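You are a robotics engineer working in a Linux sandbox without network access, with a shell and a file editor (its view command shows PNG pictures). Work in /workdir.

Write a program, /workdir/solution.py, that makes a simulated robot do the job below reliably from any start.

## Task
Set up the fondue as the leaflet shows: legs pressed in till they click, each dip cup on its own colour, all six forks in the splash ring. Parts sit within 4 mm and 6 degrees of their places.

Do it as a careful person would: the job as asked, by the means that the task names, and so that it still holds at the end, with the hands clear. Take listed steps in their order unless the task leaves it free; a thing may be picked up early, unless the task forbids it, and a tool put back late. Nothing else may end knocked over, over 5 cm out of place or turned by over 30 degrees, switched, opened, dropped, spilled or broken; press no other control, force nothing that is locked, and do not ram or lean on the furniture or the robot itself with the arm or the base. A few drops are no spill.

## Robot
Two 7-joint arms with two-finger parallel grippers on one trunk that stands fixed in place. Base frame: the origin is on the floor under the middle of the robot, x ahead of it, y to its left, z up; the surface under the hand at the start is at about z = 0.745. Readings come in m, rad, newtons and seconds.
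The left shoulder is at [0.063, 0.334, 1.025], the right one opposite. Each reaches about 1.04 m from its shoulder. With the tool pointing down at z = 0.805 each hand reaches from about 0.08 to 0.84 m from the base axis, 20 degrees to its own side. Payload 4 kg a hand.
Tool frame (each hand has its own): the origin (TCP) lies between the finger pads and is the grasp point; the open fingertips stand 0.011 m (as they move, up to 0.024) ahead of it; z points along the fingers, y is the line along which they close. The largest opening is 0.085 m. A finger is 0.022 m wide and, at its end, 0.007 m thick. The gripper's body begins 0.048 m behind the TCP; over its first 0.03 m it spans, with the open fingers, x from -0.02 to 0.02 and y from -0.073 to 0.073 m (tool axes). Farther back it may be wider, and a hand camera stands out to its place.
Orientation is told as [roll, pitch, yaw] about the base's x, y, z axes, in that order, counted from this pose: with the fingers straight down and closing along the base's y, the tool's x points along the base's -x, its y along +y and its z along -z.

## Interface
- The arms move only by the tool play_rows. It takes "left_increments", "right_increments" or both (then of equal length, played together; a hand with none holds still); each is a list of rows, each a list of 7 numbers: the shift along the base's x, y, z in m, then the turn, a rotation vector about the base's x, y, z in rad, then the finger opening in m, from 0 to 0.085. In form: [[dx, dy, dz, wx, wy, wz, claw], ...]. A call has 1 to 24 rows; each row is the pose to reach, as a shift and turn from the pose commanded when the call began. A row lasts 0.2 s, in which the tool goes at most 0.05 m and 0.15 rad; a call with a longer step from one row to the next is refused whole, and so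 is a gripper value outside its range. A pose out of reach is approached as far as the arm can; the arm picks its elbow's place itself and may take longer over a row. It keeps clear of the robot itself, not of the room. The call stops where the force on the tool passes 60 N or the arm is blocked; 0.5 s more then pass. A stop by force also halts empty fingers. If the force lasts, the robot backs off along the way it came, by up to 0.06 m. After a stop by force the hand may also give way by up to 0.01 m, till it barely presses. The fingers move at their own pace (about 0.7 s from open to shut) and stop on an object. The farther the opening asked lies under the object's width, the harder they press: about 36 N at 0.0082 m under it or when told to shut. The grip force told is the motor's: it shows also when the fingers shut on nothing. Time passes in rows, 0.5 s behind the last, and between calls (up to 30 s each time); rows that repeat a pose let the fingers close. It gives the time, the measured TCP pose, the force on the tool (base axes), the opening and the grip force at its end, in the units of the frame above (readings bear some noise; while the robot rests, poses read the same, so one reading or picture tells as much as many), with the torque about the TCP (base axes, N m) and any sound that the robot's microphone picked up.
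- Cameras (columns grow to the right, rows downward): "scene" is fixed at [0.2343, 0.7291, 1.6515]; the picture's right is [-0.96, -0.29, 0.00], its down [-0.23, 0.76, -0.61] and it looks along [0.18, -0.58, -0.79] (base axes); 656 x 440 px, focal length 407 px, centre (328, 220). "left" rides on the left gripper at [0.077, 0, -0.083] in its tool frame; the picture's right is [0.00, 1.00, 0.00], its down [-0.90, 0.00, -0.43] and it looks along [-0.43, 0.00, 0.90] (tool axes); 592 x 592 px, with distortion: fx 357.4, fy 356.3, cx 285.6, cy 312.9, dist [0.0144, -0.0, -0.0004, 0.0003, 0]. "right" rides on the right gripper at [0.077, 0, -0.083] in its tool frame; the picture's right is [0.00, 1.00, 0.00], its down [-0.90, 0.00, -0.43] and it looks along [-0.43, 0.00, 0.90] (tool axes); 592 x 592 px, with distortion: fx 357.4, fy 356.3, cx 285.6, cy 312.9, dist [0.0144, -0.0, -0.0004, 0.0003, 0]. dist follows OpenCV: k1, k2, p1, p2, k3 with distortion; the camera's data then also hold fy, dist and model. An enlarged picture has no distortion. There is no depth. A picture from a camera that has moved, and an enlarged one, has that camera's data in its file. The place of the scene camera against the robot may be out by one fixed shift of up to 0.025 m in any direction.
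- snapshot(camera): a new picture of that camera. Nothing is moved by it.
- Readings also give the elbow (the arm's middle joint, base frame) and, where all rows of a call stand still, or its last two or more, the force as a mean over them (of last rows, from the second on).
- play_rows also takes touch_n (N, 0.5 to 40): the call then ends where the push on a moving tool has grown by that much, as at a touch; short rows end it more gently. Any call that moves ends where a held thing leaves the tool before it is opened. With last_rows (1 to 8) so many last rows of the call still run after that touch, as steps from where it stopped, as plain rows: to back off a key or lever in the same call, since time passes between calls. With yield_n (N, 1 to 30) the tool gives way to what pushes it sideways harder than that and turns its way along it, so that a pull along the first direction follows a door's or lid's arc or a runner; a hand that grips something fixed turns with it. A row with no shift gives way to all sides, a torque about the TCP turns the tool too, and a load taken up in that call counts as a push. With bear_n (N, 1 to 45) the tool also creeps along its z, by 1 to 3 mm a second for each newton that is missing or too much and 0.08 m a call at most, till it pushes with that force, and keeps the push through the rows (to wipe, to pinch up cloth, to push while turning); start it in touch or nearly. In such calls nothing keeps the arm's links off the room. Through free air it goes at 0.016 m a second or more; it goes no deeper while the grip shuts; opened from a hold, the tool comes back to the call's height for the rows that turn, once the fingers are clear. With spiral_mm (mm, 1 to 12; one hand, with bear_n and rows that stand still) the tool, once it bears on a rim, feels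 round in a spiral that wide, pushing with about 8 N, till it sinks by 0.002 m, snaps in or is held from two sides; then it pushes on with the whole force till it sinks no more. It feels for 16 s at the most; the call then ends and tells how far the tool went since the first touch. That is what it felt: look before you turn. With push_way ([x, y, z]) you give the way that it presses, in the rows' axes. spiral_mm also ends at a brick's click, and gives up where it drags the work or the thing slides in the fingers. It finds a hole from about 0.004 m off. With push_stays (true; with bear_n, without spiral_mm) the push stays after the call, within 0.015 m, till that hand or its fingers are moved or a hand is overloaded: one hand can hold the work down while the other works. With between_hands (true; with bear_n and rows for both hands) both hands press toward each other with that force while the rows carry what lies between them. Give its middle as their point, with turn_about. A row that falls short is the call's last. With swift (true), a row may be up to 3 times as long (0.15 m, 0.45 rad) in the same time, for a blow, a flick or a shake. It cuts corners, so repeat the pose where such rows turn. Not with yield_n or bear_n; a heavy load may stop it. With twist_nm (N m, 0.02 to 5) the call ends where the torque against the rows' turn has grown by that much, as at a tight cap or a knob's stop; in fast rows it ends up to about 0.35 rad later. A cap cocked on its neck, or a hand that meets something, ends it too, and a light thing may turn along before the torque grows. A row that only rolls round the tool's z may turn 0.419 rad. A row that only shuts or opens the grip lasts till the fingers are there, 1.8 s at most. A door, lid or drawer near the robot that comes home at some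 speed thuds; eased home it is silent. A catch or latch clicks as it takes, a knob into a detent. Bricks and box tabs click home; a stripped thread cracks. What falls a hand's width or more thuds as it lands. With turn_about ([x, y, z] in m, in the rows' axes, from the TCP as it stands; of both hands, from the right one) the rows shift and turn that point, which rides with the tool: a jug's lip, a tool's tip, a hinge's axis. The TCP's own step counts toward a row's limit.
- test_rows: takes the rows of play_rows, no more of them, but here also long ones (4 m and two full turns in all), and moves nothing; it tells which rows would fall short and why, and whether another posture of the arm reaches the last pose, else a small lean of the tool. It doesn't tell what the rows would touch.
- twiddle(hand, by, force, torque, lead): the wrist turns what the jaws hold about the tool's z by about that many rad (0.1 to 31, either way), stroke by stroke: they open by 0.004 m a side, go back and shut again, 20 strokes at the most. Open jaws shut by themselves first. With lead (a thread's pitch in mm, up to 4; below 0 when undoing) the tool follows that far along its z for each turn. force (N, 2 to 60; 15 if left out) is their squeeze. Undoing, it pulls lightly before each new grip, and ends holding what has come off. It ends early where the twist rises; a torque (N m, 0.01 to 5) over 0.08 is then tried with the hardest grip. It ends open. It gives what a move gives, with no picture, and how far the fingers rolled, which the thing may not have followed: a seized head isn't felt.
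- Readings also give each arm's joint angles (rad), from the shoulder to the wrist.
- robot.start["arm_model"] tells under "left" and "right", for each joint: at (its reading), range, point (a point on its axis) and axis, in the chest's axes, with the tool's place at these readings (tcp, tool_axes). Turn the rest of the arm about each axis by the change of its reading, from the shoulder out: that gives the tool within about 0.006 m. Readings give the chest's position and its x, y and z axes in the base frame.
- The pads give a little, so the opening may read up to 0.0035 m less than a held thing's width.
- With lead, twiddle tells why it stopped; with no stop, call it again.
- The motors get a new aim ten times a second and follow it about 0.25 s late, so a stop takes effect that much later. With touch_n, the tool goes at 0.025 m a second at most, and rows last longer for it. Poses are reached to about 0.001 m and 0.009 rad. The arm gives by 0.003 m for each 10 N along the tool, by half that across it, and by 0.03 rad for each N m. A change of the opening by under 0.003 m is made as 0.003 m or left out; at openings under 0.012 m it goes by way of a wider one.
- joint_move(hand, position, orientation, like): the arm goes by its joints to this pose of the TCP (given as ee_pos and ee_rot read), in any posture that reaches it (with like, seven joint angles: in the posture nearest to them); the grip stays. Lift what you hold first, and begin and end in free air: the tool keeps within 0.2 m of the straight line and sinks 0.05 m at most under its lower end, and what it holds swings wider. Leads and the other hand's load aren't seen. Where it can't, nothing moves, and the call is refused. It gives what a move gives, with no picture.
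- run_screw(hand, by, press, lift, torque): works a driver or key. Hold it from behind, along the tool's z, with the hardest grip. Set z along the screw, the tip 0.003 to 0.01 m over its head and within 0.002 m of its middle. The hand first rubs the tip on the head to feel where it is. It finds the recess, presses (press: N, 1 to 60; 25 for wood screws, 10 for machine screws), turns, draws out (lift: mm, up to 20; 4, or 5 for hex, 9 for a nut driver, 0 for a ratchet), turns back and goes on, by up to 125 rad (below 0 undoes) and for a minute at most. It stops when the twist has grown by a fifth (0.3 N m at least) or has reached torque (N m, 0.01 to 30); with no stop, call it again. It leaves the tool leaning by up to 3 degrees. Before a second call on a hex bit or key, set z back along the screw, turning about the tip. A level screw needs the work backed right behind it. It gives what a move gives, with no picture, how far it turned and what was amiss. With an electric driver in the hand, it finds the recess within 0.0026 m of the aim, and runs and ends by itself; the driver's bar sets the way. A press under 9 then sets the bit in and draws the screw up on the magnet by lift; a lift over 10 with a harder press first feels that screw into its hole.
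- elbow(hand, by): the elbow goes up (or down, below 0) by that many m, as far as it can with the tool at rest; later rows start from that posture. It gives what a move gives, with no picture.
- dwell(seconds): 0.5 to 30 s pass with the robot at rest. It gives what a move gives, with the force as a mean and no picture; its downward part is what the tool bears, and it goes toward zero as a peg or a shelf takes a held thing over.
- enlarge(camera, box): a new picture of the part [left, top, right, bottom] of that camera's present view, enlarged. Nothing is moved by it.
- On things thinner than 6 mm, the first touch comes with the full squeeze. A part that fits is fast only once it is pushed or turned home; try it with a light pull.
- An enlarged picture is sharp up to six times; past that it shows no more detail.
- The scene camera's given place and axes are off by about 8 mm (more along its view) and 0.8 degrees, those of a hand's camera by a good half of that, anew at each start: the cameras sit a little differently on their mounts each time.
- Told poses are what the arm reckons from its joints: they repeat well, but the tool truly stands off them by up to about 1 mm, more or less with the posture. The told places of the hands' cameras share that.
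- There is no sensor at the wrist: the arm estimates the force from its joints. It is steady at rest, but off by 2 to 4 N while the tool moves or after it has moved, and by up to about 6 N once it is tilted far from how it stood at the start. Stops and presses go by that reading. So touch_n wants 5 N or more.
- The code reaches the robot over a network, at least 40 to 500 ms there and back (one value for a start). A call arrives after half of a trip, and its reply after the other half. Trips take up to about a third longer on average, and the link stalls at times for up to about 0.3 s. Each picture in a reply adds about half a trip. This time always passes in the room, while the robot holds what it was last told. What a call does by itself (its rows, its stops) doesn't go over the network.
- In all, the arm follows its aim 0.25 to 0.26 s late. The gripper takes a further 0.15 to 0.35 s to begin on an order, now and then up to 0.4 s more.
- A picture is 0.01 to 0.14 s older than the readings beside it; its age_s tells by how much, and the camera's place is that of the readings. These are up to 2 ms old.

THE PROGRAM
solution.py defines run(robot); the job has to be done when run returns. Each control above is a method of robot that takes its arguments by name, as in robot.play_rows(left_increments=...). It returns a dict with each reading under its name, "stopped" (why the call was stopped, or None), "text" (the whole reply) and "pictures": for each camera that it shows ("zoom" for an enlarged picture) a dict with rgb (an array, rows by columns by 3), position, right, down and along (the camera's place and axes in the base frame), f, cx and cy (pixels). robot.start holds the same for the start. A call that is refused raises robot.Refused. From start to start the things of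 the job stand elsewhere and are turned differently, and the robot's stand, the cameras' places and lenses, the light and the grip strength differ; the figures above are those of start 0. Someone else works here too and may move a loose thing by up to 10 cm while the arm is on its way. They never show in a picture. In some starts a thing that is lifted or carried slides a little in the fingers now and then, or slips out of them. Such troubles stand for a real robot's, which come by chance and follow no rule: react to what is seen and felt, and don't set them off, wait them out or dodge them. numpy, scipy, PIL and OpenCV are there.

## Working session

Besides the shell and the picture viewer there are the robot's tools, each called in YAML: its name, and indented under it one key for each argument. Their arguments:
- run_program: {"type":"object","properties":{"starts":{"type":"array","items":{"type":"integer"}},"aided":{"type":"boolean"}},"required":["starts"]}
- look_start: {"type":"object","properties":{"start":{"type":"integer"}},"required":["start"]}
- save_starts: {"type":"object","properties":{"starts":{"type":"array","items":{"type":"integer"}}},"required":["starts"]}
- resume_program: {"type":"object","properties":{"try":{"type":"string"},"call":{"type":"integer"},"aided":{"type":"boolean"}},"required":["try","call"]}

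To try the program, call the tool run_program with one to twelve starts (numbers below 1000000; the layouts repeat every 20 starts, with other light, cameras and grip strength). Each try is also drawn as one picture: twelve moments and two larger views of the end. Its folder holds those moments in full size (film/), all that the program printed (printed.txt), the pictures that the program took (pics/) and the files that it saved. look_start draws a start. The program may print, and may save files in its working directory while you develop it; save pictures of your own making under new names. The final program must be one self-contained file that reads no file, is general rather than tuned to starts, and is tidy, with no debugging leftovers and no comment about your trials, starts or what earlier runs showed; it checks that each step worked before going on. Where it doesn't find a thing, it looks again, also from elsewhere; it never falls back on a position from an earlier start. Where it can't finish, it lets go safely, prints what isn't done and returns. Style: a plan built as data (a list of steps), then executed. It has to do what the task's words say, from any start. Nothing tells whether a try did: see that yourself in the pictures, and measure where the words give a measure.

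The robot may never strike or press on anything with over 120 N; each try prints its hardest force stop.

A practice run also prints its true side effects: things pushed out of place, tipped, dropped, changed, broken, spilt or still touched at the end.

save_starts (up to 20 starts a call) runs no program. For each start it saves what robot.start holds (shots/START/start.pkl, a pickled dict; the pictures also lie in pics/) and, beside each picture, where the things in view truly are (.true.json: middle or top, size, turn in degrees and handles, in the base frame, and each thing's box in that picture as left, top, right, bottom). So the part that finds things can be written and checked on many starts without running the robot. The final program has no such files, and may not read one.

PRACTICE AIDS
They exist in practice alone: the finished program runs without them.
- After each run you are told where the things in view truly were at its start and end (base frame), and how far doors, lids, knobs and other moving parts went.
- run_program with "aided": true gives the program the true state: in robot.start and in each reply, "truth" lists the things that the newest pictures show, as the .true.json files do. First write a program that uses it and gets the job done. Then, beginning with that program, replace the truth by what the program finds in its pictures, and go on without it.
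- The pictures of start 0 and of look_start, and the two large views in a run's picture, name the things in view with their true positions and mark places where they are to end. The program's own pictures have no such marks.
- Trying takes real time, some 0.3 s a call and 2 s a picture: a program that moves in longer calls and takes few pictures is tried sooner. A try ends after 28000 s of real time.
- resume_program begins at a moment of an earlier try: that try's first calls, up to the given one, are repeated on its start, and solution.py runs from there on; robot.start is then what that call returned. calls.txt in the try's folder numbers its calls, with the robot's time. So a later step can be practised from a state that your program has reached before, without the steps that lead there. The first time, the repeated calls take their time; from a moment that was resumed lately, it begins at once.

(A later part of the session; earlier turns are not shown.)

```bash
cd /workdir && cat dev/p7_job.py
```

```text
# ---------------------------------------------------------------- doing the job

FIRST_LOOKS = [(0.42, 0.12, 1.08), (0.55, 0.05, 1.10), (0.36, -0.02, 1.10), (0.45, 0.25, 1.10)]
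SURVEY = [(-0.04, 0.08, 1.08), (0.17, 0.08, 1.06), (0.2, 0.30, 1.07), (0.0, 0.33, 1.10)]
BEYOND_DOUBT, PLAIN, STRAY_SURE = 0.7, 0.55, 0.42
TOUCH = 7
TRIES = 9


class Job:
    def __init__(self, robot):
        self.readings = dict(robot.start)
        self.arms = [Arm(robot, self.readings, "left", 1), Arm(robot, self.readings, "right", -1)]
        self.room = None
        self.busy = None  # the arm that is away from its rest
        self.move = None  # the move that it makes
        self.load = None  # the part that it holds, with its pose in the tool frame
        self.tried = []   # the arms and tool poses with which this step has been tried
        self.tours = 0

    # ------------------------------------------------------------ getting about

    def rest_pose(self, arm):
        return arm.facing(0.33, self.room.middle + 0.44 * arm.side if self.room else 0.33 * arm.side, 1.14)

    def rest(self):
        if self.busy:
            self.travel(self.busy, self.rest_pose(self.busy))
            self.busy = None

    def travel(self, arm, goal, opening=None):
        """Bring the hand to the goal over the top of what stands between; the fingers are set up there."""
        if self.busy is not arm:
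            self.rest()
            self.busy = arm
        points = hand_points(round(max(arm.width, opening or 0), 3))
        up, over = self.room.route(arm, goal, np.vstack([points, *(self.load.blocks() if self.load else [])]))
        for go, pose in ((arm.move, up), (arm.swing, over), (arm.move, goal)):
            if np.abs(pose - arm.aim).max() > 1e-4:
                there = go(pose) or (not arm.stopped and arm.move(pose))
                self.check_hold(arm)
                if not there:
                    raise Failed("the arm was stopped on its way")
            if opening and pose is up and abs(arm.width - min(opening, WIDEST)) > 3 * MM:
                arm.grip(opening)

    def check_hold(self, arm):
        if self.load and arm.width < 0.5 * self.move.grasp.width:
            self.load = None
            raise Failed("the part has slipped out of the fingers")

    # ------------------------------------------------------------ looking

    def tour(self, arm, places):
        """Views from places given against the board's middle, on the arm's own side."""
        x, y = self.room.board.pose[:2, 3]
        views = []
        for ahead, aside, height, *twist in places:
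            self.travel(arm, arm.facing(x + ahead, y + aside * arm.side, height, *twist), WIDEST)
            views.append(arm.look())
        return views

    def look_over(self):
        """Views of the whole table, each time from somewhat different places."""
        self.tours += 1
        ahead, aside = around(5, 0.05)[2 * self.tours % 5]
        places = [(x + ahead, y + aside, z, 0.4 + 0.4 * (self.tours % 3)) for x, y, z in SURVEY]
        arms = sorted(self.arms, key=lambda arm: arm is not self.busy)
        views = self.tour(arms[0], places) + self.tour(arms[1], places)
        if not self.follow_board(views):
            self.search_board(views)
        return views

    def look_round(self, place):
        """Close views of a place from all sides."""
        room, views = self.room, []
        arm = max(self.arms, key=lambda arm: arm.side * (place[1] - room.middle) + 0.2 * (arm is self.busy))
        for twist in (0.4, 1.9, 3.4, 4.9):
            for height in np.arange(0.13, 0.3, 0.02):
                pose = arm.facing(*place + height * UP, twist, back=0.04)
                if pose is not None and room.clearance(carry(pose, hand_points(WIDEST)), room.obstacles()) > 0.03:
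                    self.travel(arm, pose, WIDEST)
                    views.append(arm.look())
                    break
        if not views:
            raise Failed("the hand cannot get near enough to look")
        return views

    def sights_of(self, thing, views):
        """The views without what stands in front of this thing."""
        sights = []
        for view in views:
            eye = view.camera[:3, 3]
            points = carry(thing.pose, thing.kind.shape.outline(carry(inverse(thing.pose), eye), 0.4)[0][0])
            if view.shows(view.project(points)).any() or view is views[0]:
                blocks = [block for other in self.room.things if other is not thing
                          for block in other.blocks_before(points, eye)]
                blocks += [carry(view.tool, block) for block in self.load.blocks()] if self.load else []
                sights.append(view.without(blocks))
        return sights

    def measure(self, views, thing, twist=np.pi):
        """Bring a standing thing's pose up to date. Tells whether it is there, or None if the views cannot tell."""
        kind, views = thing.kind, self.sights_of(thing, views)
        if agreement(views, kind.shape, thing.pose)[1] < 0.3:
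            return None
        pose, _ = locate(views, kind, thing.pose, 4 * MM, twist)
        pose, support = fit(views, kind.shape, pose, (2 * MM, 2 * MM, MM, 0.02, 0.02, 0.03 if kind.folds else 1e-5),
                            frame(carry(pose, (0, 0, kind.top / 2))))
        thing.sureness = sureness_of(views, kind, pose, support)
        if thing.sureness > SURE:
            thing.pose = pose
        return bool(thing.sureness > SURE)

    # ------------------------------------------------------------ the board

    def begin(self):
        """Bring the arms into a known posture, calibrate the cameras on the board and find the parts."""
        for arm in self.arms[::-1]:
            arm.move(raised(arm.aim, max(0.0, 1.1 - arm.aim[2, 3])))
            arm.swing(self.rest_pose(arm))
        self.busy = arm = self.arms[0]
        for place in FIRST_LOOKS:
            arm.swing(arm.facing(*place))
            board = find_board(arm.look())
            if board is not None:
                break
        else:
            raise Failed("the board was not found")
        self.room = room = Room(board)
        views = self.calibrated_views(self.arms[0]) + self.calibrated_views(self.arms[1])
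        room.seat_colours = {spot: colour_of(tint(views, room.board.pose @ upright(*MM * np.array(spot), 0), 6, 8))
                             for spot in CUP_SEATS}
        if len(set(room.seat_colours.values())) < len(CUP_SEATS):
            raise Failed("the colours on the board could not be told apart")
        room.leaflet = find_leaflet(views, room.board.pose)
        room.loose = [thing for thing in self.find_standing(views) if thing.sureness > PLAIN]
        if room.missing():
            self.find_standing(self.look_over())

    def calibrated_views(self, arm):
        """Calibrate the arm's camera. The second arm is also made to agree with the first on the board's place."""
        views, board = self.tour(arm, [(0, 0, 1.0, 2.1), (0, 0, 1.0, 0.4)] + SURVEY), self.room.board
        arm.mount, pose = calibrate(views, board.pose)
        if arm is self.arms[0]:
            board.pose = pose
        else:
            arm.error = difference(board.pose, pose)[0]
            arm.aim = frame(arm.error) @ arm.aim
        return [View(view.picture, frame(arm.error) @ view.tool, arm.mount, arm.width) for view in views]

    def follow_board(self, views):
        """Bring the board's pose up to date; False if the views show that it has gone."""
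        board = self.room.board
        views = self.sights_of(board, views)
        if agreement(views, BOARD.shape, board.pose)[1] < 0.1:
            return True
        found, _ = best_near(views, BOARD.shape, board.pose, (3 * MM, 3 * MM, 0, 0, 0, 0.02),
                             (0.75 * MM, 0.75 * MM, 1, 1, 1, 0.005))
        pose, support = better_fit(views, BOARD.shape, board.pose, found, (MM, MM, 1e-5, 1e-5, 1e-5, 0.005))
        if support > SURE:
            self.room.move_board(pose)
        return support > SURE

    def search_board(self, views):
        before = self.room.board.pose
        pose, _ = best_near(views, BOARD.shape, before, (0.12, 0.12, 0, 0, 0, 0.5), (6 * MM, 6 * MM, 1, 1, 1, 0.04))
        self.room.move_board(fit(views, BOARD.shape, pose, ON_TABLE, reaches=(5 * MM, *WIDE_REACHES))[0])
        if not self.follow_board(views):
            self.room.move_board(before)
            raise Failed("the board was not found again")

    # ------------------------------------------------------------ keeping track of the parts

    def find_standing(self, views):
        """Add the missing parts that stand on the table or in their holders. Gives those."""
        room = self.room
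        built = [block for thing in room.placed.values() for block in thing.blocks()]
        found = recognise([view.without(built) for view in views], room.missing(), room.table, room.loose)
        room.loose += found
        room.note_holders()
        return found

    def examine(self, sort, place):
        """Look closely at a place; if a part of this sort is there, however it lies, add it."""
        views = [view.without(self.room.known_blocks()) for view in self.look_round(place)]
        thing = however_it_lies(views, sort, place)
        if thing.sureness > STRAY_SURE:
            if not thing.fallen:
                thing.pose, _ = locate(views, thing.kind, thing.pose, 3 * MM, np.pi)
            self.room.loose.append(thing)

    def suspects(self, sort, views, known):
        """Places where a missing part may lie, the likeliest first."""
        yield from (thing.middle for thing in known if thing.sort == sort)
        views = [view.without(self.room.known_blocks()) for view in views]
        guesses = [however_it_lies(views, sort, place) for place in coloured_places(views, sort, self.room.table, 8)]
        yield from (thing.middle for thing in sorted(guesses, key=lambda thing: -thing.sureness)[:3])

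    def survey(self, step):
        """Take stock after a mishap, and search for this step's part if it is missing."""
        room, views = self.room, self.look_over()
        room.loose = [thing for thing in room.loose if thing.fallen or self.measure(views, thing) is not False]
        for seat in room.free_seats(step):
            seated = Thing(step.kind, seat, step.colour)
            if room.missing()[step.sort] and self.measure(views, seated) and self.inspect(step, seated):
                room.loose += [seated] if seated.sureness > PLAIN else []
        doubtful = [thing for thing in room.loose if thing.fallen and thing.sort == step.sort]
        doubtful += [thing for thing in self.find_standing(views)
                     if thing.kind.all_round and thing.sureness < BEYOND_DOUBT and not room.in_holder(thing)]
        room.loose = [thing for thing in room.loose if thing not in doubtful]
        if step.kind.all_round and room.missing()[step.sort]:
            for place in self.suspects(step.sort, views, doubtful):
                self.examine(step.sort, place)
                if not room.missing()[step.sort]:
                    break

    def glance(self, step, thing):
        """Whether one view plainly shows the thing sitting right. How the pot is turned takes more than one."""
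        if thing.kind is POT:
            return False
        views, before = [self.busy.look()], thing.pose
        if self.measure(views, thing, 0.15) and thing.sureness > PLAIN and self.room.sits_right(step, thing):
            return turned_so(self.sights_of(thing, views), thing.kind, thing.pose)
        thing.pose = before
        return False

    def inspect(self, step, thing):
        """Whether close views from all sides show the thing, and show it sitting right."""
        views = self.look_round(thing.middle)
        self.follow_board(views)
        return self.measure(views, thing) and self.room.sits_right(step, thing)

    # ------------------------------------------------------------ handling a part

    def take(self, move):
        arm, thing, grasp, kind = move.arm, move.thing, move.grasp, move.thing.kind
        self.tried.append((arm, thing.pose @ grasp.pose))
        self.travel(arm, raised(thing.pose @ grasp.pose, look_height(kind)), grasp.opening)
        if not thing.fallen:
            pose, sureness = locate(self.sights_of(thing, [arm.look()]), kind, thing.pose, 4 * MM, 0.06)
            if sureness < SURE:
                self.room.loose.remove(thing)
                raise Failed("the part is not where it was")
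            moved, thing.pose = gap(pose, thing.pose), pose
            if moved > 2 * MM:
                arm.move(raised(pose @ grasp.pose, look_height(kind) - 0.02))
        tool = thing.pose @ grasp.pose
        if not arm.move(tool, 0.005, touch_n=TOUCH):
            if arm.pose[2, 3] - tool[2, 3] > 2.5 * MM:
                raise Failed("the fingers met something on the way down")
            arm.move(raised(arm.aim, MM))
        arm.grip(0.0)
        if not 0.96 * grasp.width - 3 * MM < arm.width < max(grasp.width, kind.width * MM) + 3 * MM:
            arm.release(grasp.opening)
            raise Failed("the fingers did not close on the part")
        self.move, self.load = move, Thing(kind, inverse(arm.pose) @ thing.pose, thing.colour)
        self.room.loose.remove(thing)
        arm.move(raised(arm.aim, lift_height(kind)), 0.02)
        self.check_hold(arm)

    def measure_load(self, arm, view):
        """See how the part really sits in the fingers."""
        kind, fallen = self.load.kind, self.move.thing.fallen
        shape = kind.all_round if fallen and not kind.holder else kind.in_hand or kind.shape
        pose = view.tool @ self.load.pose
        pivot = view.tool @ frame((0, 0, fingertip(arm.width) - np.ptp(kind.grip) / 2 * MM))
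        views = [view]
        if kind.holder:
            view = copy(view)
            view.clear, view.slopes = np.ones_like(view.clear), {}
            views = [view, arm.look_closely(view, carry(pose, [(0, 0, 0), (0, 0, 0.4 * kind.top)]))]
        spans = (5 * MM + 7 * MM * np.sin(tilt_of(self.load.pose)), 0, 12 * MM, kind.sway, 0.14, 0)
        steps = (MM, 1, MM, *[1.5 * MM / max(kind.top, kind.radius)] * 3)
        may_spin = kind.folds and not kind.wall and not fallen
        slid, _ = best_near(views[:1], shape.round if may_spin else shape, pose, spans, steps, pivot)
        if may_spin:
            slid = turn_to(views, kind, slid, 0.25, MM)
        spread = (2 * MM, MM, 2 * MM, 0.015, 0.03, 0.015 if kind.folds or fallen else 1e-5)
        pose, support = better_fit(views, shape, pose, slid, spread, pivot, WIDE_REACHES[2:] + (0.4 * MM,))
        if support > SURE:
            self.load.pose = inverse(view.tool) @ pose

    def measure_host(self, step, view):
        """See where the seat really is."""
        if not self.follow_board([view]):
            raise Failed("the board is not where it was")
        host = self.room.placed[step.host]
        if host is not self.room.board:
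            pose, support = fit(self.sights_of(host, [view]), host.kind.shape, host.pose,
                                (MM, MM, 1e-5, 1e-5, 1e-5, 0.01 if host.kind.folds else 1e-5))
            if support > SURE:
                host.pose = pose

    def lower(self, arm, goal):
        """Lower the held part to the goal, till it touches."""
        kind, tool = self.load.kind, goal @ inverse(self.load.pose)
        if arm.move(raised(tool, (kind.entry + 8) * MM), 0.01):
            arm.move(raised(tool, -6 * MM), 0.005 if kind is FORK else 0.003, touch_n=TOUCH)
        self.check_hold(arm)

    def put(self, arm, step, goal):
        """Bring the held part into the seat at the goal."""
        kind, room = step.kind, self.room
        turned = inverse(room.seat_near(step, goal)) @ goal

        def seat():
            return room.seat_near(step, goal) @ turned

        def height_left():
            return carry(arm.pose @ self.load.pose - seat(), (0, 0, kind.top / 2))[2]

        self.travel(arm, raised(seat(), hover_height(kind)) @ inverse(self.load.pose))
        for attempt in range(4):
            view = arm.look()
            self.measure_load(arm, view)
            self.measure_host(step, view)
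            self.lower(arm, seat())
            if height_left() > 4 * MM and attempt > 1 and kind is not FORK:
                arm.feel_in()
            if height_left() < 4 * MM:
                return
            arm.move(raised(arm.aim, hover_height(kind) - height_left()), 0.02)
            self.check_hold(arm)
        raise Failed("the part does not go into its seat")

    def press_home(self, arm):
        """Press the held leg in till it clicks; if it slides in upright fingers, press on its shoulder."""
        leg = arm.pose @ self.load.pose
        if not arm.heard_click:
            arm.move(raised(arm.aim, -0.018), 0.0015, touch_n=20)
        clicked = arm.heard_click
        for force in (24, 36):
            if not clicked and not self.move.thing.fallen:
                arm.release(self.move.grasp.opening)
                over_shoulder = tool_on(carry(leg, (LEG_SHOULDER + 5) * MM * UP), arm.aim[:3, :3], 0, 0)
                arm.move(over_shoulder, 0.01)
                arm.grip(0.0)
                arm.move(raised(arm.aim, -0.036), 0.0015, touch_n=force)
                clicked = arm.heard_click
        self.load.pose = inverse(arm.pose) @ leg
        return clicked

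    def let_go(self, arm):
        thing, self.load = replace(self.load, pose=arm.pose @ self.load.pose), None
        arm.release(self.move.grasp.opening)
        self.room.loose.append(thing)
        arm.move(raised(arm.aim, look_height(thing.kind)), 0.02)
        return thing

    def set_down(self, arm, goal):
        self.travel(arm, raised(goal, hover_height(self.load.kind)) @ inverse(self.load.pose))
        self.measure_load(arm, arm.look())
        self.lower(arm, goal)
        return self.let_go(arm)

    def put_back(self, arm):
        """Return the held part to where it came from, or else set it down under the hand."""
        try:
            self.set_down(arm, self.move.thing.pose)
        except Failed:
            if self.load:
                arm.move(raised(arm.aim, TABLE - arm.aim[2, 3]), 0.005, touch_n=TOUCH)
                self.let_go(arm)

    # ------------------------------------------------------------ one step

    def choose(self, step, things):
        """The next move for a step. A part that has fallen or is half in its seat comes first."""
        room, options = self.room, []
        for thing in things:
            plan = self.arms, thing, room.seats_for(step, thing), room.obstacles(but=thing), self.tried
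            move = room.move_to_seat(*plan)
            if move.cost == np.inf and (thing.fallen or len(things) == 1):
                move = room.move_to_open(*plan)
            urgent = thing.fallen or gap(room.seat_near(step, thing.pose), thing.pose) < AT_SEAT
            options += [(not urgent, move.cost, move)] if move.cost < np.inf else []
        if not options:
            raise Failed("no grasp reaches the part" if things else "the part was not found")
        return min(options, key=lambda option: option[:2])[2]

    def advance(self, step):
        """Make one move: bring the step's part into its seat, or at least into a handier pose."""
        room = self.room
        things = [thing for thing in room.loose if thing.sort == step.sort]
        for thing in things:
            if not step.clicks and room.sits_right(step, thing):
                return room.settle(step, thing)
        move = self.choose(step, things)
        self.take(move)
        arm = move.arm
        if not move.to_seat:
            thing = self.set_down(arm, move.goal)
            room.loose.remove(thing)
            return self.examine(thing.sort, thing.middle)
        self.put(arm, step, move.goal)
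        clicked = step.clicks and self.press_home(arm)
        thing = self.let_go(arm)
        if step.clicks and not clicked:
            raise Failed("the leg did not click")
        thing.pose = upright(*thing.pose[:2, 3], move.goal[2, 3], yaw_of(thing.pose))
        if not (self.glance(step, thing) or clicked or self.inspect(step, thing)):
            raise Failed("the part does not sit right")
        room.settle(step, thing)

    def accomplish(self, step):
        """Keep at a step till it is done, and take stock after each mishap."""
        self.tried, mishap = [], False
        for _ in range(TRIES):
            try:
                if mishap:
                    self.survey(step)
                mishap = False
                self.advance(step)
            except Failed as trouble:
                print(f"{step.name}: {trouble}")
                mishap = True
                if self.load:
                    self.put_back(self.busy)
            if step.name in self.room.placed:
                return
        raise Failed(f"gave up on the {step.name}")

    # ------------------------------------------------------------ the whole job

    def undone(self, plan):
        return [step for step in plan if not self.room or step.name not in self.room.placed]

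    def review(self, plan):
        """Strike off the cups and forks that have left their seats."""
        room, views = self.room, self.look_over()
        for step in plan:
            thing = room.placed[step.name]
            if step.kind in (CUP, FORK):
                in_order = self.measure(views, thing) is not False and room.sits_right(step, thing)
                if not (in_order or self.inspect(step, thing)):
                    print(f"{step.name}: it has left its seat")
                    del room.placed[step.name]
                    room.loose += [] if room.sits_right(step, thing) else [thing]

    def execute(self, plan):
        """Do the steps in their order, then look the result over and repeat what has come undone."""
        self.begin()
        for _ in range(3):
            if self.undone(plan):
                for step in self.undone(plan):
                    self.accomplish(step)
                self.review(plan)

    def withdraw(self):
        """Take the hands clear."""
        if self.room:
            try:
                self.rest()
            except Failed:
                self.busy.move(raised(self.busy.aim, 0.15))


def run(robot):
    job = Job(robot)
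    try:
        job.execute(PLAN)
    except Failed as trouble:
        print("Stopped:", trouble)
    job.withdraw()
    undone = [step.name for step in job.undone(PLAN)]
    print("Not done: " + ", ".join(undone) if undone else "The fondue is set up.")
```

```bash
cd /workdir && cat dev/debug.py dev/slips.py dev/lg.sh dev/lc.sh; ls runs | tail -12; ls runs/021_start12 | head -30; cat runs/021_start12/printed.txt | tail -50
```

```text
# ================================================================ development hooks
import pickle as _pk, time as _time, os as _os
np.set_printoptions(suppress=True, precision=1, linewidth=250)
_LOG = []; _J = []; _N = [0]; _FITS = []; _CALLS = [0]
def _log(*a):
    if not _LOG: _LOG.append(open('log.txt', 'w', buffering=1))
    print(f"{_J[0].readings['time']:6.1f} c{_CALLS[0]}" if _J else '', *a, file=_LOG[0])
def _p(pose): return f"{pose[:3,3]*1e3} yaw {yaw_of(pose)/DEG:.1f} tilt {tilt_of(pose)/DEG:.1f}"
_KN = {v: k for k, v in list(globals().items()) if isinstance(v, Kind)}
class _Robot:
    def __init__(s, r): s._r = r; s.start = r.start; s.Refused = r.Refused
    def __getattr__(s, name):
        def f(**kw):
            _CALLS[0] += 1
            try: r = getattr(s._r, name)(**kw)
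            except s._r.Refused as e: _log('   REFUSED', name, e); raise
            if name in ('snapshot', 'enlarge'): return r
            h = kw.get('hand') or ('left' if 'left_increments' in kw else 'right')
            extra = [l[:150] for l in r['text'].split('\n') if l and not l.startswith(('hardest', 'stops so', 'left_', 'right_', 'chest', 'time', 'left joints', 'right joints'))]
            opts = {k: v for k, v in kw.items() if k.endswith(('_n', '_mm'))}
            _log('     .', name[:5], h[0], opts or '', np.array(r[h + '_ee_pos']) * 1e3, 'F', r[h + '_contact_force'], 'w', round(r[h + '_gripper_width'] * 1e3, 1), 'q3', r[h + '_joint angles'][2], 'q7', r[h + '_joint angles'][6], extra or '')
            return r
        return f
def _wrap(owner, name, after):
    f = owner[name] if isinstance(owner, dict) else getattr(owner, name)
    def g(*a, **k):
        _FITS.clear(); t = _time.process_time()
        r = f(*a, **k)
        after(r, _time.process_time() - t, *a, **k); _FITS.clear()
        return r
    if isinstance(owner, dict): owner[name] = g
    else: setattr(owner, name, g)
_fit = fit
def fit(views, shape, pose, *a, **k):
    r = _fit(views, shape, pose, *a, **k); _FITS.append((views, shape, *r)); return r
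_view_init = View.__init__
def _vi(v, picture, tool, mount, opening):
    _view_init(v, picture, tool, mount, opening); _N[0] += 1; v.n = _N[0]
    _os.makedirs('v', exist_ok=True)
    _pk.dump((dict(picture, rgb=cv2.imencode('.jpg', picture['rgb'], [cv2.IMWRITE_JPEG_QUALITY, 97, cv2.IMWRITE_JPEG_SAMPLING_FACTOR, cv2.IMWRITE_JPEG_SAMPLING_FACTOR_444])[1]), tool, mount, opening), open(f'v{v.n:03d}.pkl', 'wb'))
View.__init__ = _vi
def _draw(tag, fits):
    ims = {}
    for views, shape, pose, sup in fits:
        for v in views[:4]:
            if v.n not in ims:
                im = np.clip(255 * (np.clip(v.image, 0, 255) / 255) ** .7, 0, 255); im[v.clear < 1] *= (1, .88, 1.); ims[v.n] = np.ascontiguousarray(im.astype(np.uint8)[:, :, ::-1])
            U = v.project(shape.outline(carry(inverse(pose), v.camera[:3, 3]))[0][0], pose)
            for u in U[v.shows(U)]: cv2.circle(ims[v.n], tuple((u * 16).astype(int)), 16, (0, 255, 0), -1, cv2.LINE_AA, 4)
    for n, im in ims.items(): cv2.imwrite(f'o{n:03d}_{tag}.jpg', im[::-1, ::-1])
    return list(ims)
def _sup(): return ' '.join(f'{f[3]:.2f}' for f in _FITS)
_locate = locate; _QUIET = [0]
def locate(views, kind, pose, span, twist=0.0):
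    r = _locate(views, kind, pose, span, twist)
    if len(views) == 1 and span > 3.5 * MM and not _QUIET[0]:
        _log('   locate', _KN[kind], 'sure %.2f' % r[1], 'd', (r[0][:3, 3] - pose[:3, 3]) * 1e3, 'dyaw %.1f' % (wrap(yaw_of(r[0]) - yaw_of(pose)) / DEG), _p(r[0]), _draw('loc', _FITS[-1:]))
    return r
_wrap(globals(), 'calibrate', lambda r, t, *a: _log('cal', _p(r[1]), [1e3 * x for x in difference(inverse(CAMERA) @ r[0], np.eye(4))], _sup()))
_wrap(Job, 'calibrated_views', lambda r, t, s, arm: _log('error', arm.error * 1e3))
_wrap(globals(), 'find_leaflet', lambda r, t, *a: _log('leaflet', _p(r), _sup(), '%.1fs' % t))
def _t(x): return f"{_KN[x.kind][:3]}{x.colour[:1]}({x.pose[0,3]*1e3:.0f},{x.pose[1,3]*1e3:.0f} s{x.sureness:.2f}{' FALLEN' if x.fallen else ''})"
_wrap(Job, 'find_standing', lambda r, t, s, v: _log('STOCK %.1fs' % t, v[0].n, v[-1].n, 'new:', *map(_t, r), '| old:', *[_t(x) for x in s.room.loose if x not in r]))
def _mv(m):
    a, b = m.thing.pose @ m.grasp.pose, m.goal @ m.grasp.pose
    return f"{m.arm.name} cost {m.cost:.1f} lean {np.arccos(min(1,-a[2,2]))/DEG:.0f}->{np.arccos(min(1,-b[2,2]))/DEG:.0f} w {m.grasp.width*1e3:.0f} {'seat' if m.to_seat else 'OPEN'} {_p(m.goal)}"
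_wrap(Job, 'choose', lambda r, t, s, step, things: _log('STEP', step.name, '%.1fs' % t, _p(r.thing.pose), _mv(r)))
_wrap(globals(), 'however_it_lies', lambda r, t, v, sort, place: _log('   lies', len(v), 'views', v[0].n, '%.1fs' % t, place * 1e3, '->', r.middle * 1e3, 'yaw %.0f tilt %.1f sure %.2f' % (yaw_of(r.pose) / DEG, tilt_of(r.pose) / DEG, r.sureness), _draw('lies', _FITS[-1:]) if len(v) < 5 else ''))
_ml = Job.measure_load
def _measure_load(s, arm, view):
    _FITS.clear(); before = s.load.pose; r = _ml(s, arm, view); d = s.load.pose @ inverse(before)
    c = np.array([0, 0, fingertip(arm.width) - np.ptp(s.load.kind.grip) / 2 * MM])
    _log('   load', _sup(), 'slid', (carry(d, c) - c) * 1e3, 'turned deg', difference(d, np.eye(4))[1] / DEG, 'foot', (s.load.pose[:3, 3] - before[:3, 3]) * 1e3, _draw('load', _FITS))
    return r
Job.measure_load = _measure_load
_wrap(Job, 'measure_host', lambda r, t, s, step, view: _log('   host', _sup(), _p(s.room.placed[step.host].pose), _draw('host', _FITS) if step.kind is FORK else ''))
_lg = Job.let_go
def _let_go(s, arm, *a):
    _log('   let go at', _p(arm.pose @ s.load.pose), 'level %.1f' % (((arm.pose @ s.load.pose)[2, 3] - TABLE) * 1e3)); return _lg(s, arm, *a)
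Job.let_go = _let_go
_in = Job.measure
def _measure(s, views, thing, *twist):
    _QUIET[0] = 1; _FITS.clear(); before = thing.pose; r = _in(s, views, thing, *twist); _QUIET[0] = 0; k = thing.kind
    st = [t for t in PLAN if t.sort == thing.sort and t.host in s.room.placed]
    seat = s.room.seat_near(st[0], thing.pose) if st else None
    near = seat is not None and gap(seat, thing.pose) < .02
    if near or not r or len(views) == 1:
        ref = seat if near else before
        _log('   inspect' if len(views) == 1 else '   INSPECT4' if len(views) < 5 else '     review', _KN[k], thing.colour, r, 'sure %.2f' % thing.sureness, 'off', carry(thing.pose - ref, (0, 0, k.top / 2)) * 1e3, 'dyaw %.1f' % (wrap(yaw_of(thing.pose) - yaw_of(ref), 2 * np.pi / k.folds) / DEG) if k.folds else '', 'tilt %.1f' % (tilt_of(thing.pose) / DEG), _draw('insp', _FITS[-1:]) if len(views) < 5 else '')
    _FITS.clear()
    return r
Job.measure = _measure
_ji = Job.__init__
def _init(s, robot): _ji(s, robot); _J[:] = [s]
Job.__init__ = _init
_print = print
def print(*a, **k):
    if 'file' not in k: _log('PRINT', *a)
    _print(*a, **k)
_run = run
def run(robot):
    try: _run(_Robot(robot))
    except Exception:
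        import traceback; _log(traceback.format_exc()); raise
    import resource; _log('peak MB', resource.getrusage(resource.RUSAGE_SELF).ru_maxrss // 1000, 'cpu', round(_time.process_time()))

# ================================================================ development: forced slips
_SLIP = {'at': None, 'seen': set(), 'rng': None}
_CHANCE = {BURNER: .5, REGULATOR: .5, LEG: .5, CUP: .3, POT_RING: .5, POT: .4, SPLASH_RING: .5, FORK: .35}
_take = Job.take
def _take2(s, move):
    if _SLIP['rng'] is None: _SLIP['rng'] = np.random.default_rng(int(abs(s.arms[0].robot.start['left_ee_pos'][0]) * 1e6) + _SEED)
    rng = _SLIP['rng']; n = len(s.room.placed)
    _SLIP['at'] = None
    _SLIP['arm'] = n not in _SLIP['seen'] and rng.random() < _CHANCE[move.thing.kind]
    _SLIP['seen'].add(n)
    return _take(s, move)
Job.take = _take2
_getattr = _Robot.__getattr__
def _slipping(s, name):
    f = _getattr(s, name)
    if name not in ('play_rows', 'joint_move'): return f
    def g(**kw):
        job = _J[0]
        if job.load and _SLIP.get('arm'):
            _SLIP['arm'] = False; _SLIP['at'] = job.readings['time'] + _SLIP['rng'].uniform(1, 4.5)
        if not job.load or _SLIP['at'] is None: return f(**kw)
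        arm = job.busy; key = arm.name + '_increments'; left = _SLIP['at'] - job.readings['time'] - .6
        if name == 'joint_move':
            way = unit(np.array(kw['position']) - arm.aim[:3, 3]); n = int(np.clip(left / .2, 0, 5)) + 3
            rows = [[*(way * .025 * (i + 1)), 0, 0, 0, 0.] for i in range(n)]; first = n - 3
        else:
            rows = kw[key]; first = int(max(0, left / .2))
            if first >= len(rows) + 2 or 'touch_n' in kw: return f(**kw)
            rows = [list(r) for r in rows + [rows[-1]] * 5][:max(len(rows), first + 3)][:24]
        for r in rows[first:]: r[6] = arm.width + .004
        _SLIP['at'] = None; _log('FORCED SLIP', name, first, len(rows))
        _getattr(s, 'play_rows')(**{key: np.array(rows).tolist()})
        return _getattr(s, 'play_rows')(**{key: [[0, 0, 0, 0, 0, 0, 0.]]})
    return g
_Robot.__getattr__ = _slipping
_acc = Job.accomplish
def _acc2(s, step):
    try: _acc(s, step)
    except Failed as e:
        if step.kind not in (CUP, FORK): raise
        print('GAVE UP', e); s.room.placed[step.name] = Thing(step.kind, s.room.free_seats(step)[0], step.colour)
Job.accomplish = _acc2
Job.review = lambda s, plan: s.look_over()
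#!/bin/bash
# lg.sh run_start [from regexp] [n lines] : log without call lines
awk -v pat="${2:-.}" '$0 ~ pat {f=1} f' runs/$1/log.txt | grep -v ' c[0-9]* *\. ' | cut -c1-170 | head -${3:-60}
#!/bin/bash
# lc.sh run_start regexp n [skip]: log with call lines, shortened
awk -v pat="$2" '$0 ~ pat {f=1} f' runs/$1/log.txt | head -$3 | tail -n +$((${4:-0}+1)) | sed -E 's/; the commanded pose[^"]*"//; s/q3.*q7 [-0-9.]*//; s/\((left|right) hand\): the force on the tool changed by as much as was asked//; s/ +/ /g; s/play_ //' | cut -c1-${5:-150}
020_start39
020_start40
020_start41
020_start42
020_start43
021_start0
021_start12
021_start14
021_start17
021_start2
021_start5
021_start8
calls.txt
film
film.png
log.txt
o034_loc.jpg
o043_insp.jpg
o044_insp.jpg
o045_insp.jpg
o046_insp.jpg
o047_loc.jpg
o048_load.jpg
o049_insp.jpg
o050_loc.jpg
o051_load.jpg
o052_insp.jpg
o053_loc.jpg
o054_load.jpg
o055_load.jpg
o056_insp.jpg
o057_loc.jpg
o058_load.jpg
o059_load.jpg
o060_insp.jpg
o061_loc.jpg
o070_lies.jpg
o071_lies.jpg
o072_lies.jpg
o073_lies.jpg
o082_lies.jpg
o083_lies.jpg
burner cup: the part has slipped out of the fingers
leg 3: the part has slipped out of the fingers
leg 3: no grasp reaches the part
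leg 3: the fingers did not close on the part
blue dip cup: the part has slipped out of the fingers
pot ring: the fingers did not close on the part
fork 6: the part has slipped out of the fingers
fork 6: no grasp reaches the part
fork 6: no grasp reaches the part
fork 6: no grasp reaches the part
fork 6: no grasp reaches the part
fork 6: no grasp reaches the part
fork 6: the fingers did not close on the part
fork 6: no grasp reaches the part
fork 6: no grasp reaches the part
GAVE UP gave up on the fork 6
The fondue is set up.
```

```bash
cd /workdir && dev/lg.sh 021_start12 'STEP fork 6' 70
```

```text
1114.9 c560 STEP fork 6 0.1s [ 690.  -150.   757.6] yaw 0.0 tilt 0.2 right cost 2.0 lean 10->10 w 14 seat [559.5  12.2 843.5] yaw -15.0 tilt 0.0
1120.4 c563    locate FORK sure 0.87 d [ 0.3  0.2 -0. ] dyaw -0.0 [ 690.2 -149.8  757.6] yaw 0.0 tilt 0.2 [173]
1129.4 c567 FORCED SLIP joint_move 1 4
1133.4 c570 PRINT fork 6: the part has slipped out of the fingers
1166.0 c589      review FORK  False sure 0.26 off [0. 0. 0.]  tilt 0.0 
1166.0 c589 STOCK 2.0s 174 181 new: FOR(352,-178 s0.36) | old:
1190.7 c598    lies 4 views 182 2.0s [ 351.6 -177.8  881. ] -> [ 350.1 -130.1  929.7] yaw 98 tilt 145.6 sure 0.00 [182, 183, 184, 185]
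1190.7 c598    lies 8 views 174 2.4s [716.9 -13.  757. ] -> [697.   14.1 750.2] yaw -49 tilt 90.8 sure 0.78 
1190.7 c598    lies 8 views 174 1.7s [1008.9  683.   753. ] -> [990.4 681.6 753.7] yaw -170 tilt 92.4 sure 0.38 
1190.7 c598    lies 8 views 174 1.6s [960.9 683.  753. ] -> [989.7 681.  754.4] yaw -169 tilt 92.4 sure 0.37 
1190.7 c598    lies 8 views 174 1.2s [904.9 683.  753. ] -> [945.9 679.9 754.7] yaw 1 tilt 85.9 sure 0.38 
1190.7 c598    lies 8 views 174 1.2s [656.9 683.  753. ] -> [653.1 679.  755. ] yaw -178 tilt 83.3 sure 0.30 
1190.7 c598    lies 8 views 174 1.6s [652.9   7.  833. ] -> [660.   31.9 792.3] yaw -112 tilt 157.8 sure 0.40 
1190.7 c598    lies 8 views 174 1.5s [664.9 279.  757. ] -> [644.8 208.2 753.8] yaw -111 tilt 92.7 sure 0.00 
1190.7 c598    lies 8 views 174 1.2s [ 896.9 -433.   869. ] -> [ 898.7 -434.7  867.1] yaw 135 tilt 116.6 sure 0.12 
1227.5 c604    lies 2 views 186 1.1s [697.   14.1 750.2] -> [696.6  14.2 751.9] yaw -48 tilt 90.1 sure 0.68 [186, 187]
1227.5 c604 PRINT fork 6: no grasp reaches the part
1267.1 c622 STOCK 0.0s 188 195 new: | old: FOR(779,-79 s0.68 FALLEN)
1284.3 c628    lies 2 views 196 1.1s [696.6  14.2 751.9] -> [696.2  14.2 751.4] yaw -48 tilt 90.1 sure 0.73 [196, 197]
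1284.3 c628 PRINT fork 6: no grasp reaches the part
1315.9 c646 STOCK 0.0s 198 205 new: | old: FOR(779,-78 s0.73 FALLEN)
1332.6 c652    lies 2 views 206 1.0s [696.2  14.2 751.4] -> [696.4  14.2 751.5] yaw 132 tilt 89.9 sure 0.71 [206, 207]
1332.6 c652 PRINT fork 6: no grasp reaches the part
1371.3 c670 STOCK 0.0s 208 215 new: | old: FOR(779,-78 s0.71 FALLEN)
1380.3 c673    lies 1 views 216 0.6s [696.4  14.2 751.5] -> [696.   14.3 751.6] yaw -48 tilt 90.6 sure 0.49 [216]
1380.3 c673 PRINT fork 6: no grasp reaches the part
1413.2 c691 STOCK 0.0s 217 224 new: | old: FOR(779,-78 s0.49 FALLEN)
1431.2 c697    lies 2 views 225 1.0s [696.   14.3 751.6] -> [696.4  14.3 751.5] yaw 132 tilt 89.6 sure 0.69 [225, 226]
1431.2 c697 PRINT fork 6: no grasp reaches the part
1468.3 c715 STOCK 0.0s 227 234 new: | old: FOR(779,-78 s0.69 FALLEN)
1479.0 c718    lies 1 views 235 0.5s [696.4  14.3 751.5] -> [696.4  14.6 753.9] yaw -47 tilt 95.0 sure 0.46 [235]
1479.0 c718 STEP fork 6 0.6s [780.7 -75.7 764.7] yaw -47.0 tilt 95.0 right cost 9.8 lean 16->0 w 4 OPEN [ 564.5 -308.7  751.3] yaw -135.0 tilt 90.0
1502.2 c725 PRINT fork 6: the fingers did not close on the part
1531.3 c744 STOCK 0.0s 236 243 new: | old: FOR(781,-76 s0.46 FALLEN)
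1550.6 c750    lies 2 views 244 1.0s [696.4  14.6 753.9] -> [696.4  14.4 751.2] yaw -48 tilt 90.7 sure 0.71 [244, 245]
1550.6 c750 PRINT fork 6: no grasp reaches the part
1583.5 c768 STOCK 0.0s 246 253 new: | old: FOR(779,-78 s0.71 FALLEN)
1601.2 c774    lies 2 views 254 1.1s [696.4  14.4 751.2] -> [696.3  13.9 751.6] yaw 132 tilt 89.6 sure 0.70 [254, 255]
1601.2 c774 PRINT fork 6: no grasp reaches the part
1601.2 c774 PRINT GAVE UP gave up on the fork 6
1644.5 c793 PRINT The fondue is set up.
1644.5 c793 peak MB 338 cpu 161
```

```bash
cd /workdir && dev/lg.sh 021_start12 'STEP leg 3' 45; ls runs/021_start12 | grep lies | tr '\n' ' '
```

```text
 283.8 c149 STEP leg 3 0.1s [760.4 300.3 748.8] yaw -0.0 tilt 0.4 left cost 0.5 lean 10->10 w 14 seat [634.3  60.5 753. ] yaw -29.7 tilt 0.0
 287.6 c151    locate LEG sure 0.77 d [-0.5  0.1 -0. ] dyaw 0.0 [759.8 300.3 748.8] yaw -0.0 tilt 0.4 [61]
 294.6 c154 FORCED SLIP joint_move 0 3
 300.3 c157 PRINT leg 3: the part has slipped out of the fingers
 327.1 c176      review LEG  False sure 0.13 off [0. 0. 0.]  tilt 0.0 
 327.1 c176 STOCK 2.4s 62 69 new: | old: CUPy(755,-56 s0.91) CUPw(804,-207 s0.96) FOR(690,-150 s0.85) FOR(690,-195 s0.88) FOR(640,-150 s0.87) CUPb(730,196 s0.85) FOR(690,
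 327.1 c176    lies 8 views 62 2.7s [752.9 235.  757. ] -> [750.3 218.9 770.4] yaw -112 tilt 47.3 sure 0.86 
 327.1 c176    lies 8 views 62 1.1s [908.9 683.  757. ] -> [888.1 665.8 771.3] yaw -154 tilt 122.5 sure 0.34 
 327.1 c176    lies 8 views 62 1.0s [872.9 659.  789. ] -> [885.7 668.7 768.5] yaw -155 tilt 119.2 sure 0.32 
 327.1 c176    lies 8 views 62 0.7s [980.9 683.  753. ] -> [995.2 672.1 765.8] yaw -166 tilt 116.0 sure 0.31 
 327.1 c176    lies 8 views 62 0.7s [664.9 671.  773. ] -> [655.5 654.1 795. ] yaw -128 tilt 39.6 sure 0.30 
 327.1 c176    lies 8 views 62 0.7s [708.9 679.  753. ] -> [685.5 665.6 771.3] yaw -153 tilt 123.6 sure 0.36 
 327.1 c176    lies 8 views 62 0.7s [588.9 695.  753. ] -> [582.1 674.3 774.9] yaw -61 tilt 44.7 sure 0.36 
 327.1 c176    lies 8 views 62 1.3s [636.9  59.  765. ] -> [628.4  49.5 797.1] yaw -121 tilt 157.6 sure 0.24 
 365.1 c185    lies 4 views 70 1.8s [750.3 218.9 770.4] -> [751.6 214.4 767. ] yaw -104 tilt 60.1 sure 0.43 [70, 71, 72, 73]
 365.1 c185 PRINT leg 3: no grasp reaches the part
 403.6 c202 STOCK 0.0s 74 81 new: | old: CUPy(755,-56 s0.91) CUPw(803,-206 s0.96) FOR(690,-150 s0.86) FOR(690,-195 s0.89) FOR(640,-150 s0.80) CUPb(730,196 s0.85) FOR(690,
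 429.3 c211    lies 4 views 82 1.8s [751.6 214.4 767. ] -> [760.9 211.3 753. ] yaw -84 tilt 86.9 sure 0.54 [82, 83, 84, 85]
 429.3 c211 STEP leg 3 0.6s [757.2 245.1 751.2] yaw -83.8 tilt 86.9 left cost 9.7 lean 3->15 w 80 OPEN [456.9 373.  751.9] yaw -180.0 tilt 90.0
 445.7 c216 PRINT leg 3: the fingers did not close on the part
 473.5 c235 STOCK 0.0s 86 93 new: | old: CUPy(755,-56 s0.90) CUPw(803,-206 s0.96) FOR(690,-150 s0.83) FOR(690,-195 s0.83) FOR(640,-150 s0.80) CUPb(730,196 s0.88) FOR(690,
 498.7 c244    lies 4 views 94 1.6s [760.9 211.3 753. ] -> [766.2 205.4 751.7] yaw -90 tilt 89.4 sure 0.60 [94, 95, 96, 97]
 498.7 c244 STEP leg 3 0.5s [765.9 239.4 751.4] yaw -89.5 tilt 89.4 left cost 9.5 lean 15->15 w 80 OPEN [456.9 373.  751.9] yaw -180.0 tilt 90.0
 518.4 c254    load 0.70 0.73 slid [0.  1.  0.1] turned deg [0.9 0.1 0.5] foot [ 0.4  0.8 -0.5] [98, 99]
 522.6 c256    let go at [456.9 373.  752. ] yaw 179.7 tilt 90.3 level 7.0
 550.0 c267    lies 4 views 100 1.7s [457.  339.  751.8] -> [457.2 339.9 751.8] yaw -89 tilt 89.7 sure 0.70 [100, 101, 102, 103]
 550.0 c267 STEP leg 3 0.1s [456.8 373.9 751.7] yaw -89.3 tilt 89.7 left cost 2.9 lean 30->60 w 14 seat [634.9  60.  753. ] yaw -89.8 tilt 0.0
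 572.7 c278    load 0.69 0.58 slid [ 1.3  0.  -1.7] turned deg [-0.2 -0.   0.3] foot [ 1.3  0.4 -1.7] [104, 105]
 572.7 c278    host 0.95 0.94 [559.3  59.5 745. ] yaw -89.8 tilt 0.0 
 577.1 c283    load 0.69 0.55 slid [-0. -0. -0.] turned deg [ 0.1  0.  -0.1] foot [ 0.  -0.2 -0.1] [106, 107]
 577.1 c283    host 0.88 0.90 [559.3  59.3 745. ] yaw -89.7 tilt 0.0 
 581.6 c288    load 0.70 0.51 slid [ 0.   0.  -0.1] turned deg [ 0.1 -0.1 -0.1] foot [ 0.  -0.2 -0. ] [108, 109]
 581.6 c288    host 0.91 0.91 [559.2  59.1 745. ] yaw -89.7 tilt 0.0 
 589.0 c291    let go at [634.8  60.  754.1] yaw -89.9 tilt 0.2 level 9.1
 591.8 c294    inspect LEG  True sure 0.66 off [-0.2 -1.8 -0.3]  tilt 0.1 [110]
 591.8 c294 STEP white dip cup 0.0s [ 803.2 -206.   745.7] yaw 0.0 tilt 0.4 right cost 1.5 lean 10->10 w 53 seat [609.8 -62.7 753. ] yaw 120.3 tilt 0.0
 614.2 c299    locate CUP sure 0.95 d [ 0.6  0.2 -0. ] dyaw -0.0 [ 803.9 -205.8  745.7] yaw 0.0 tilt 0.4 [111]
 630.3 c306    load 0.90 0.90 slid [ 0.5 -0.1  0.3] turned deg [-0.3  0.6 -0. ] foot [0.8 0.1 0.4] [112]
 630.3 c306    host 1.00 1.00 [558.7  59.4 745. ] yaw -89.9 tilt 0.0 
 634.5 c308    let go at [608.9 -62.1 753.6] yaw 120.3 tilt 0.3 level 8.6
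 637.1 c311    inspect CUP white True sure 0.98 off [-0.2  0.   0.2]  tilt 0.1 [113]
 637.1 c311 STEP blue dip cup 0.1s [730.4 196.3 744.1] yaw 0.0 tilt 0.4 left cost 0.2 lean 0->0 w 53 seat [608.5 181.5 753. ] yaw -14.9 tilt 0.0
 647.9 c317    locate CUP sure 0.90 d [-0.4  0.4  0. ] dyaw -0.0 [729.9 196.7 744.1] yaw 0.0 tilt 0.4 [114]
 654.4 c320 FORCED SLIP play_rows 0 3
 657.7 c322 PRINT blue dip cup: the part has slipped out of the fingers
o070_lies.jpg o071_lies.jpg o072_lies.jpg o073_lies.jpg o082_lies.jpg o083_lies.jpg o084_lies.jpg o085_lies.jpg o094_lies.jpg o095_lies.jpg o096_lies.jpg o097_lies.jpg o100_lies.jpg o101_lies.jpg o102_lies.jpg o103_lies.jpg o182_lies.jpg o183_lies.jpg o184_lies.jpg o185_lies.jpg o186_lies.jpg o187_lies.jpg o196_lies.jpg o197_lies.jpg o206_lies.jpg o207_lies.jpg o216_lies.jpg o225_lies.jpg o226_lies.jpg o235_lies.jpg o244_lies.jpg o245_lies.jpg o254_lies.jpg o255_lies.jpg 
```

```bash
cd /workdir && python3 -c "
import cv2,numpy as np
a=[cv2.imread('runs/021_start12/'+n) for n in ('o186_lies.jpg','o187_lies.jpg')]
cv2.imwrite('/tmp/a.png',np.hstack(a))"
```

```text
(no output)
```

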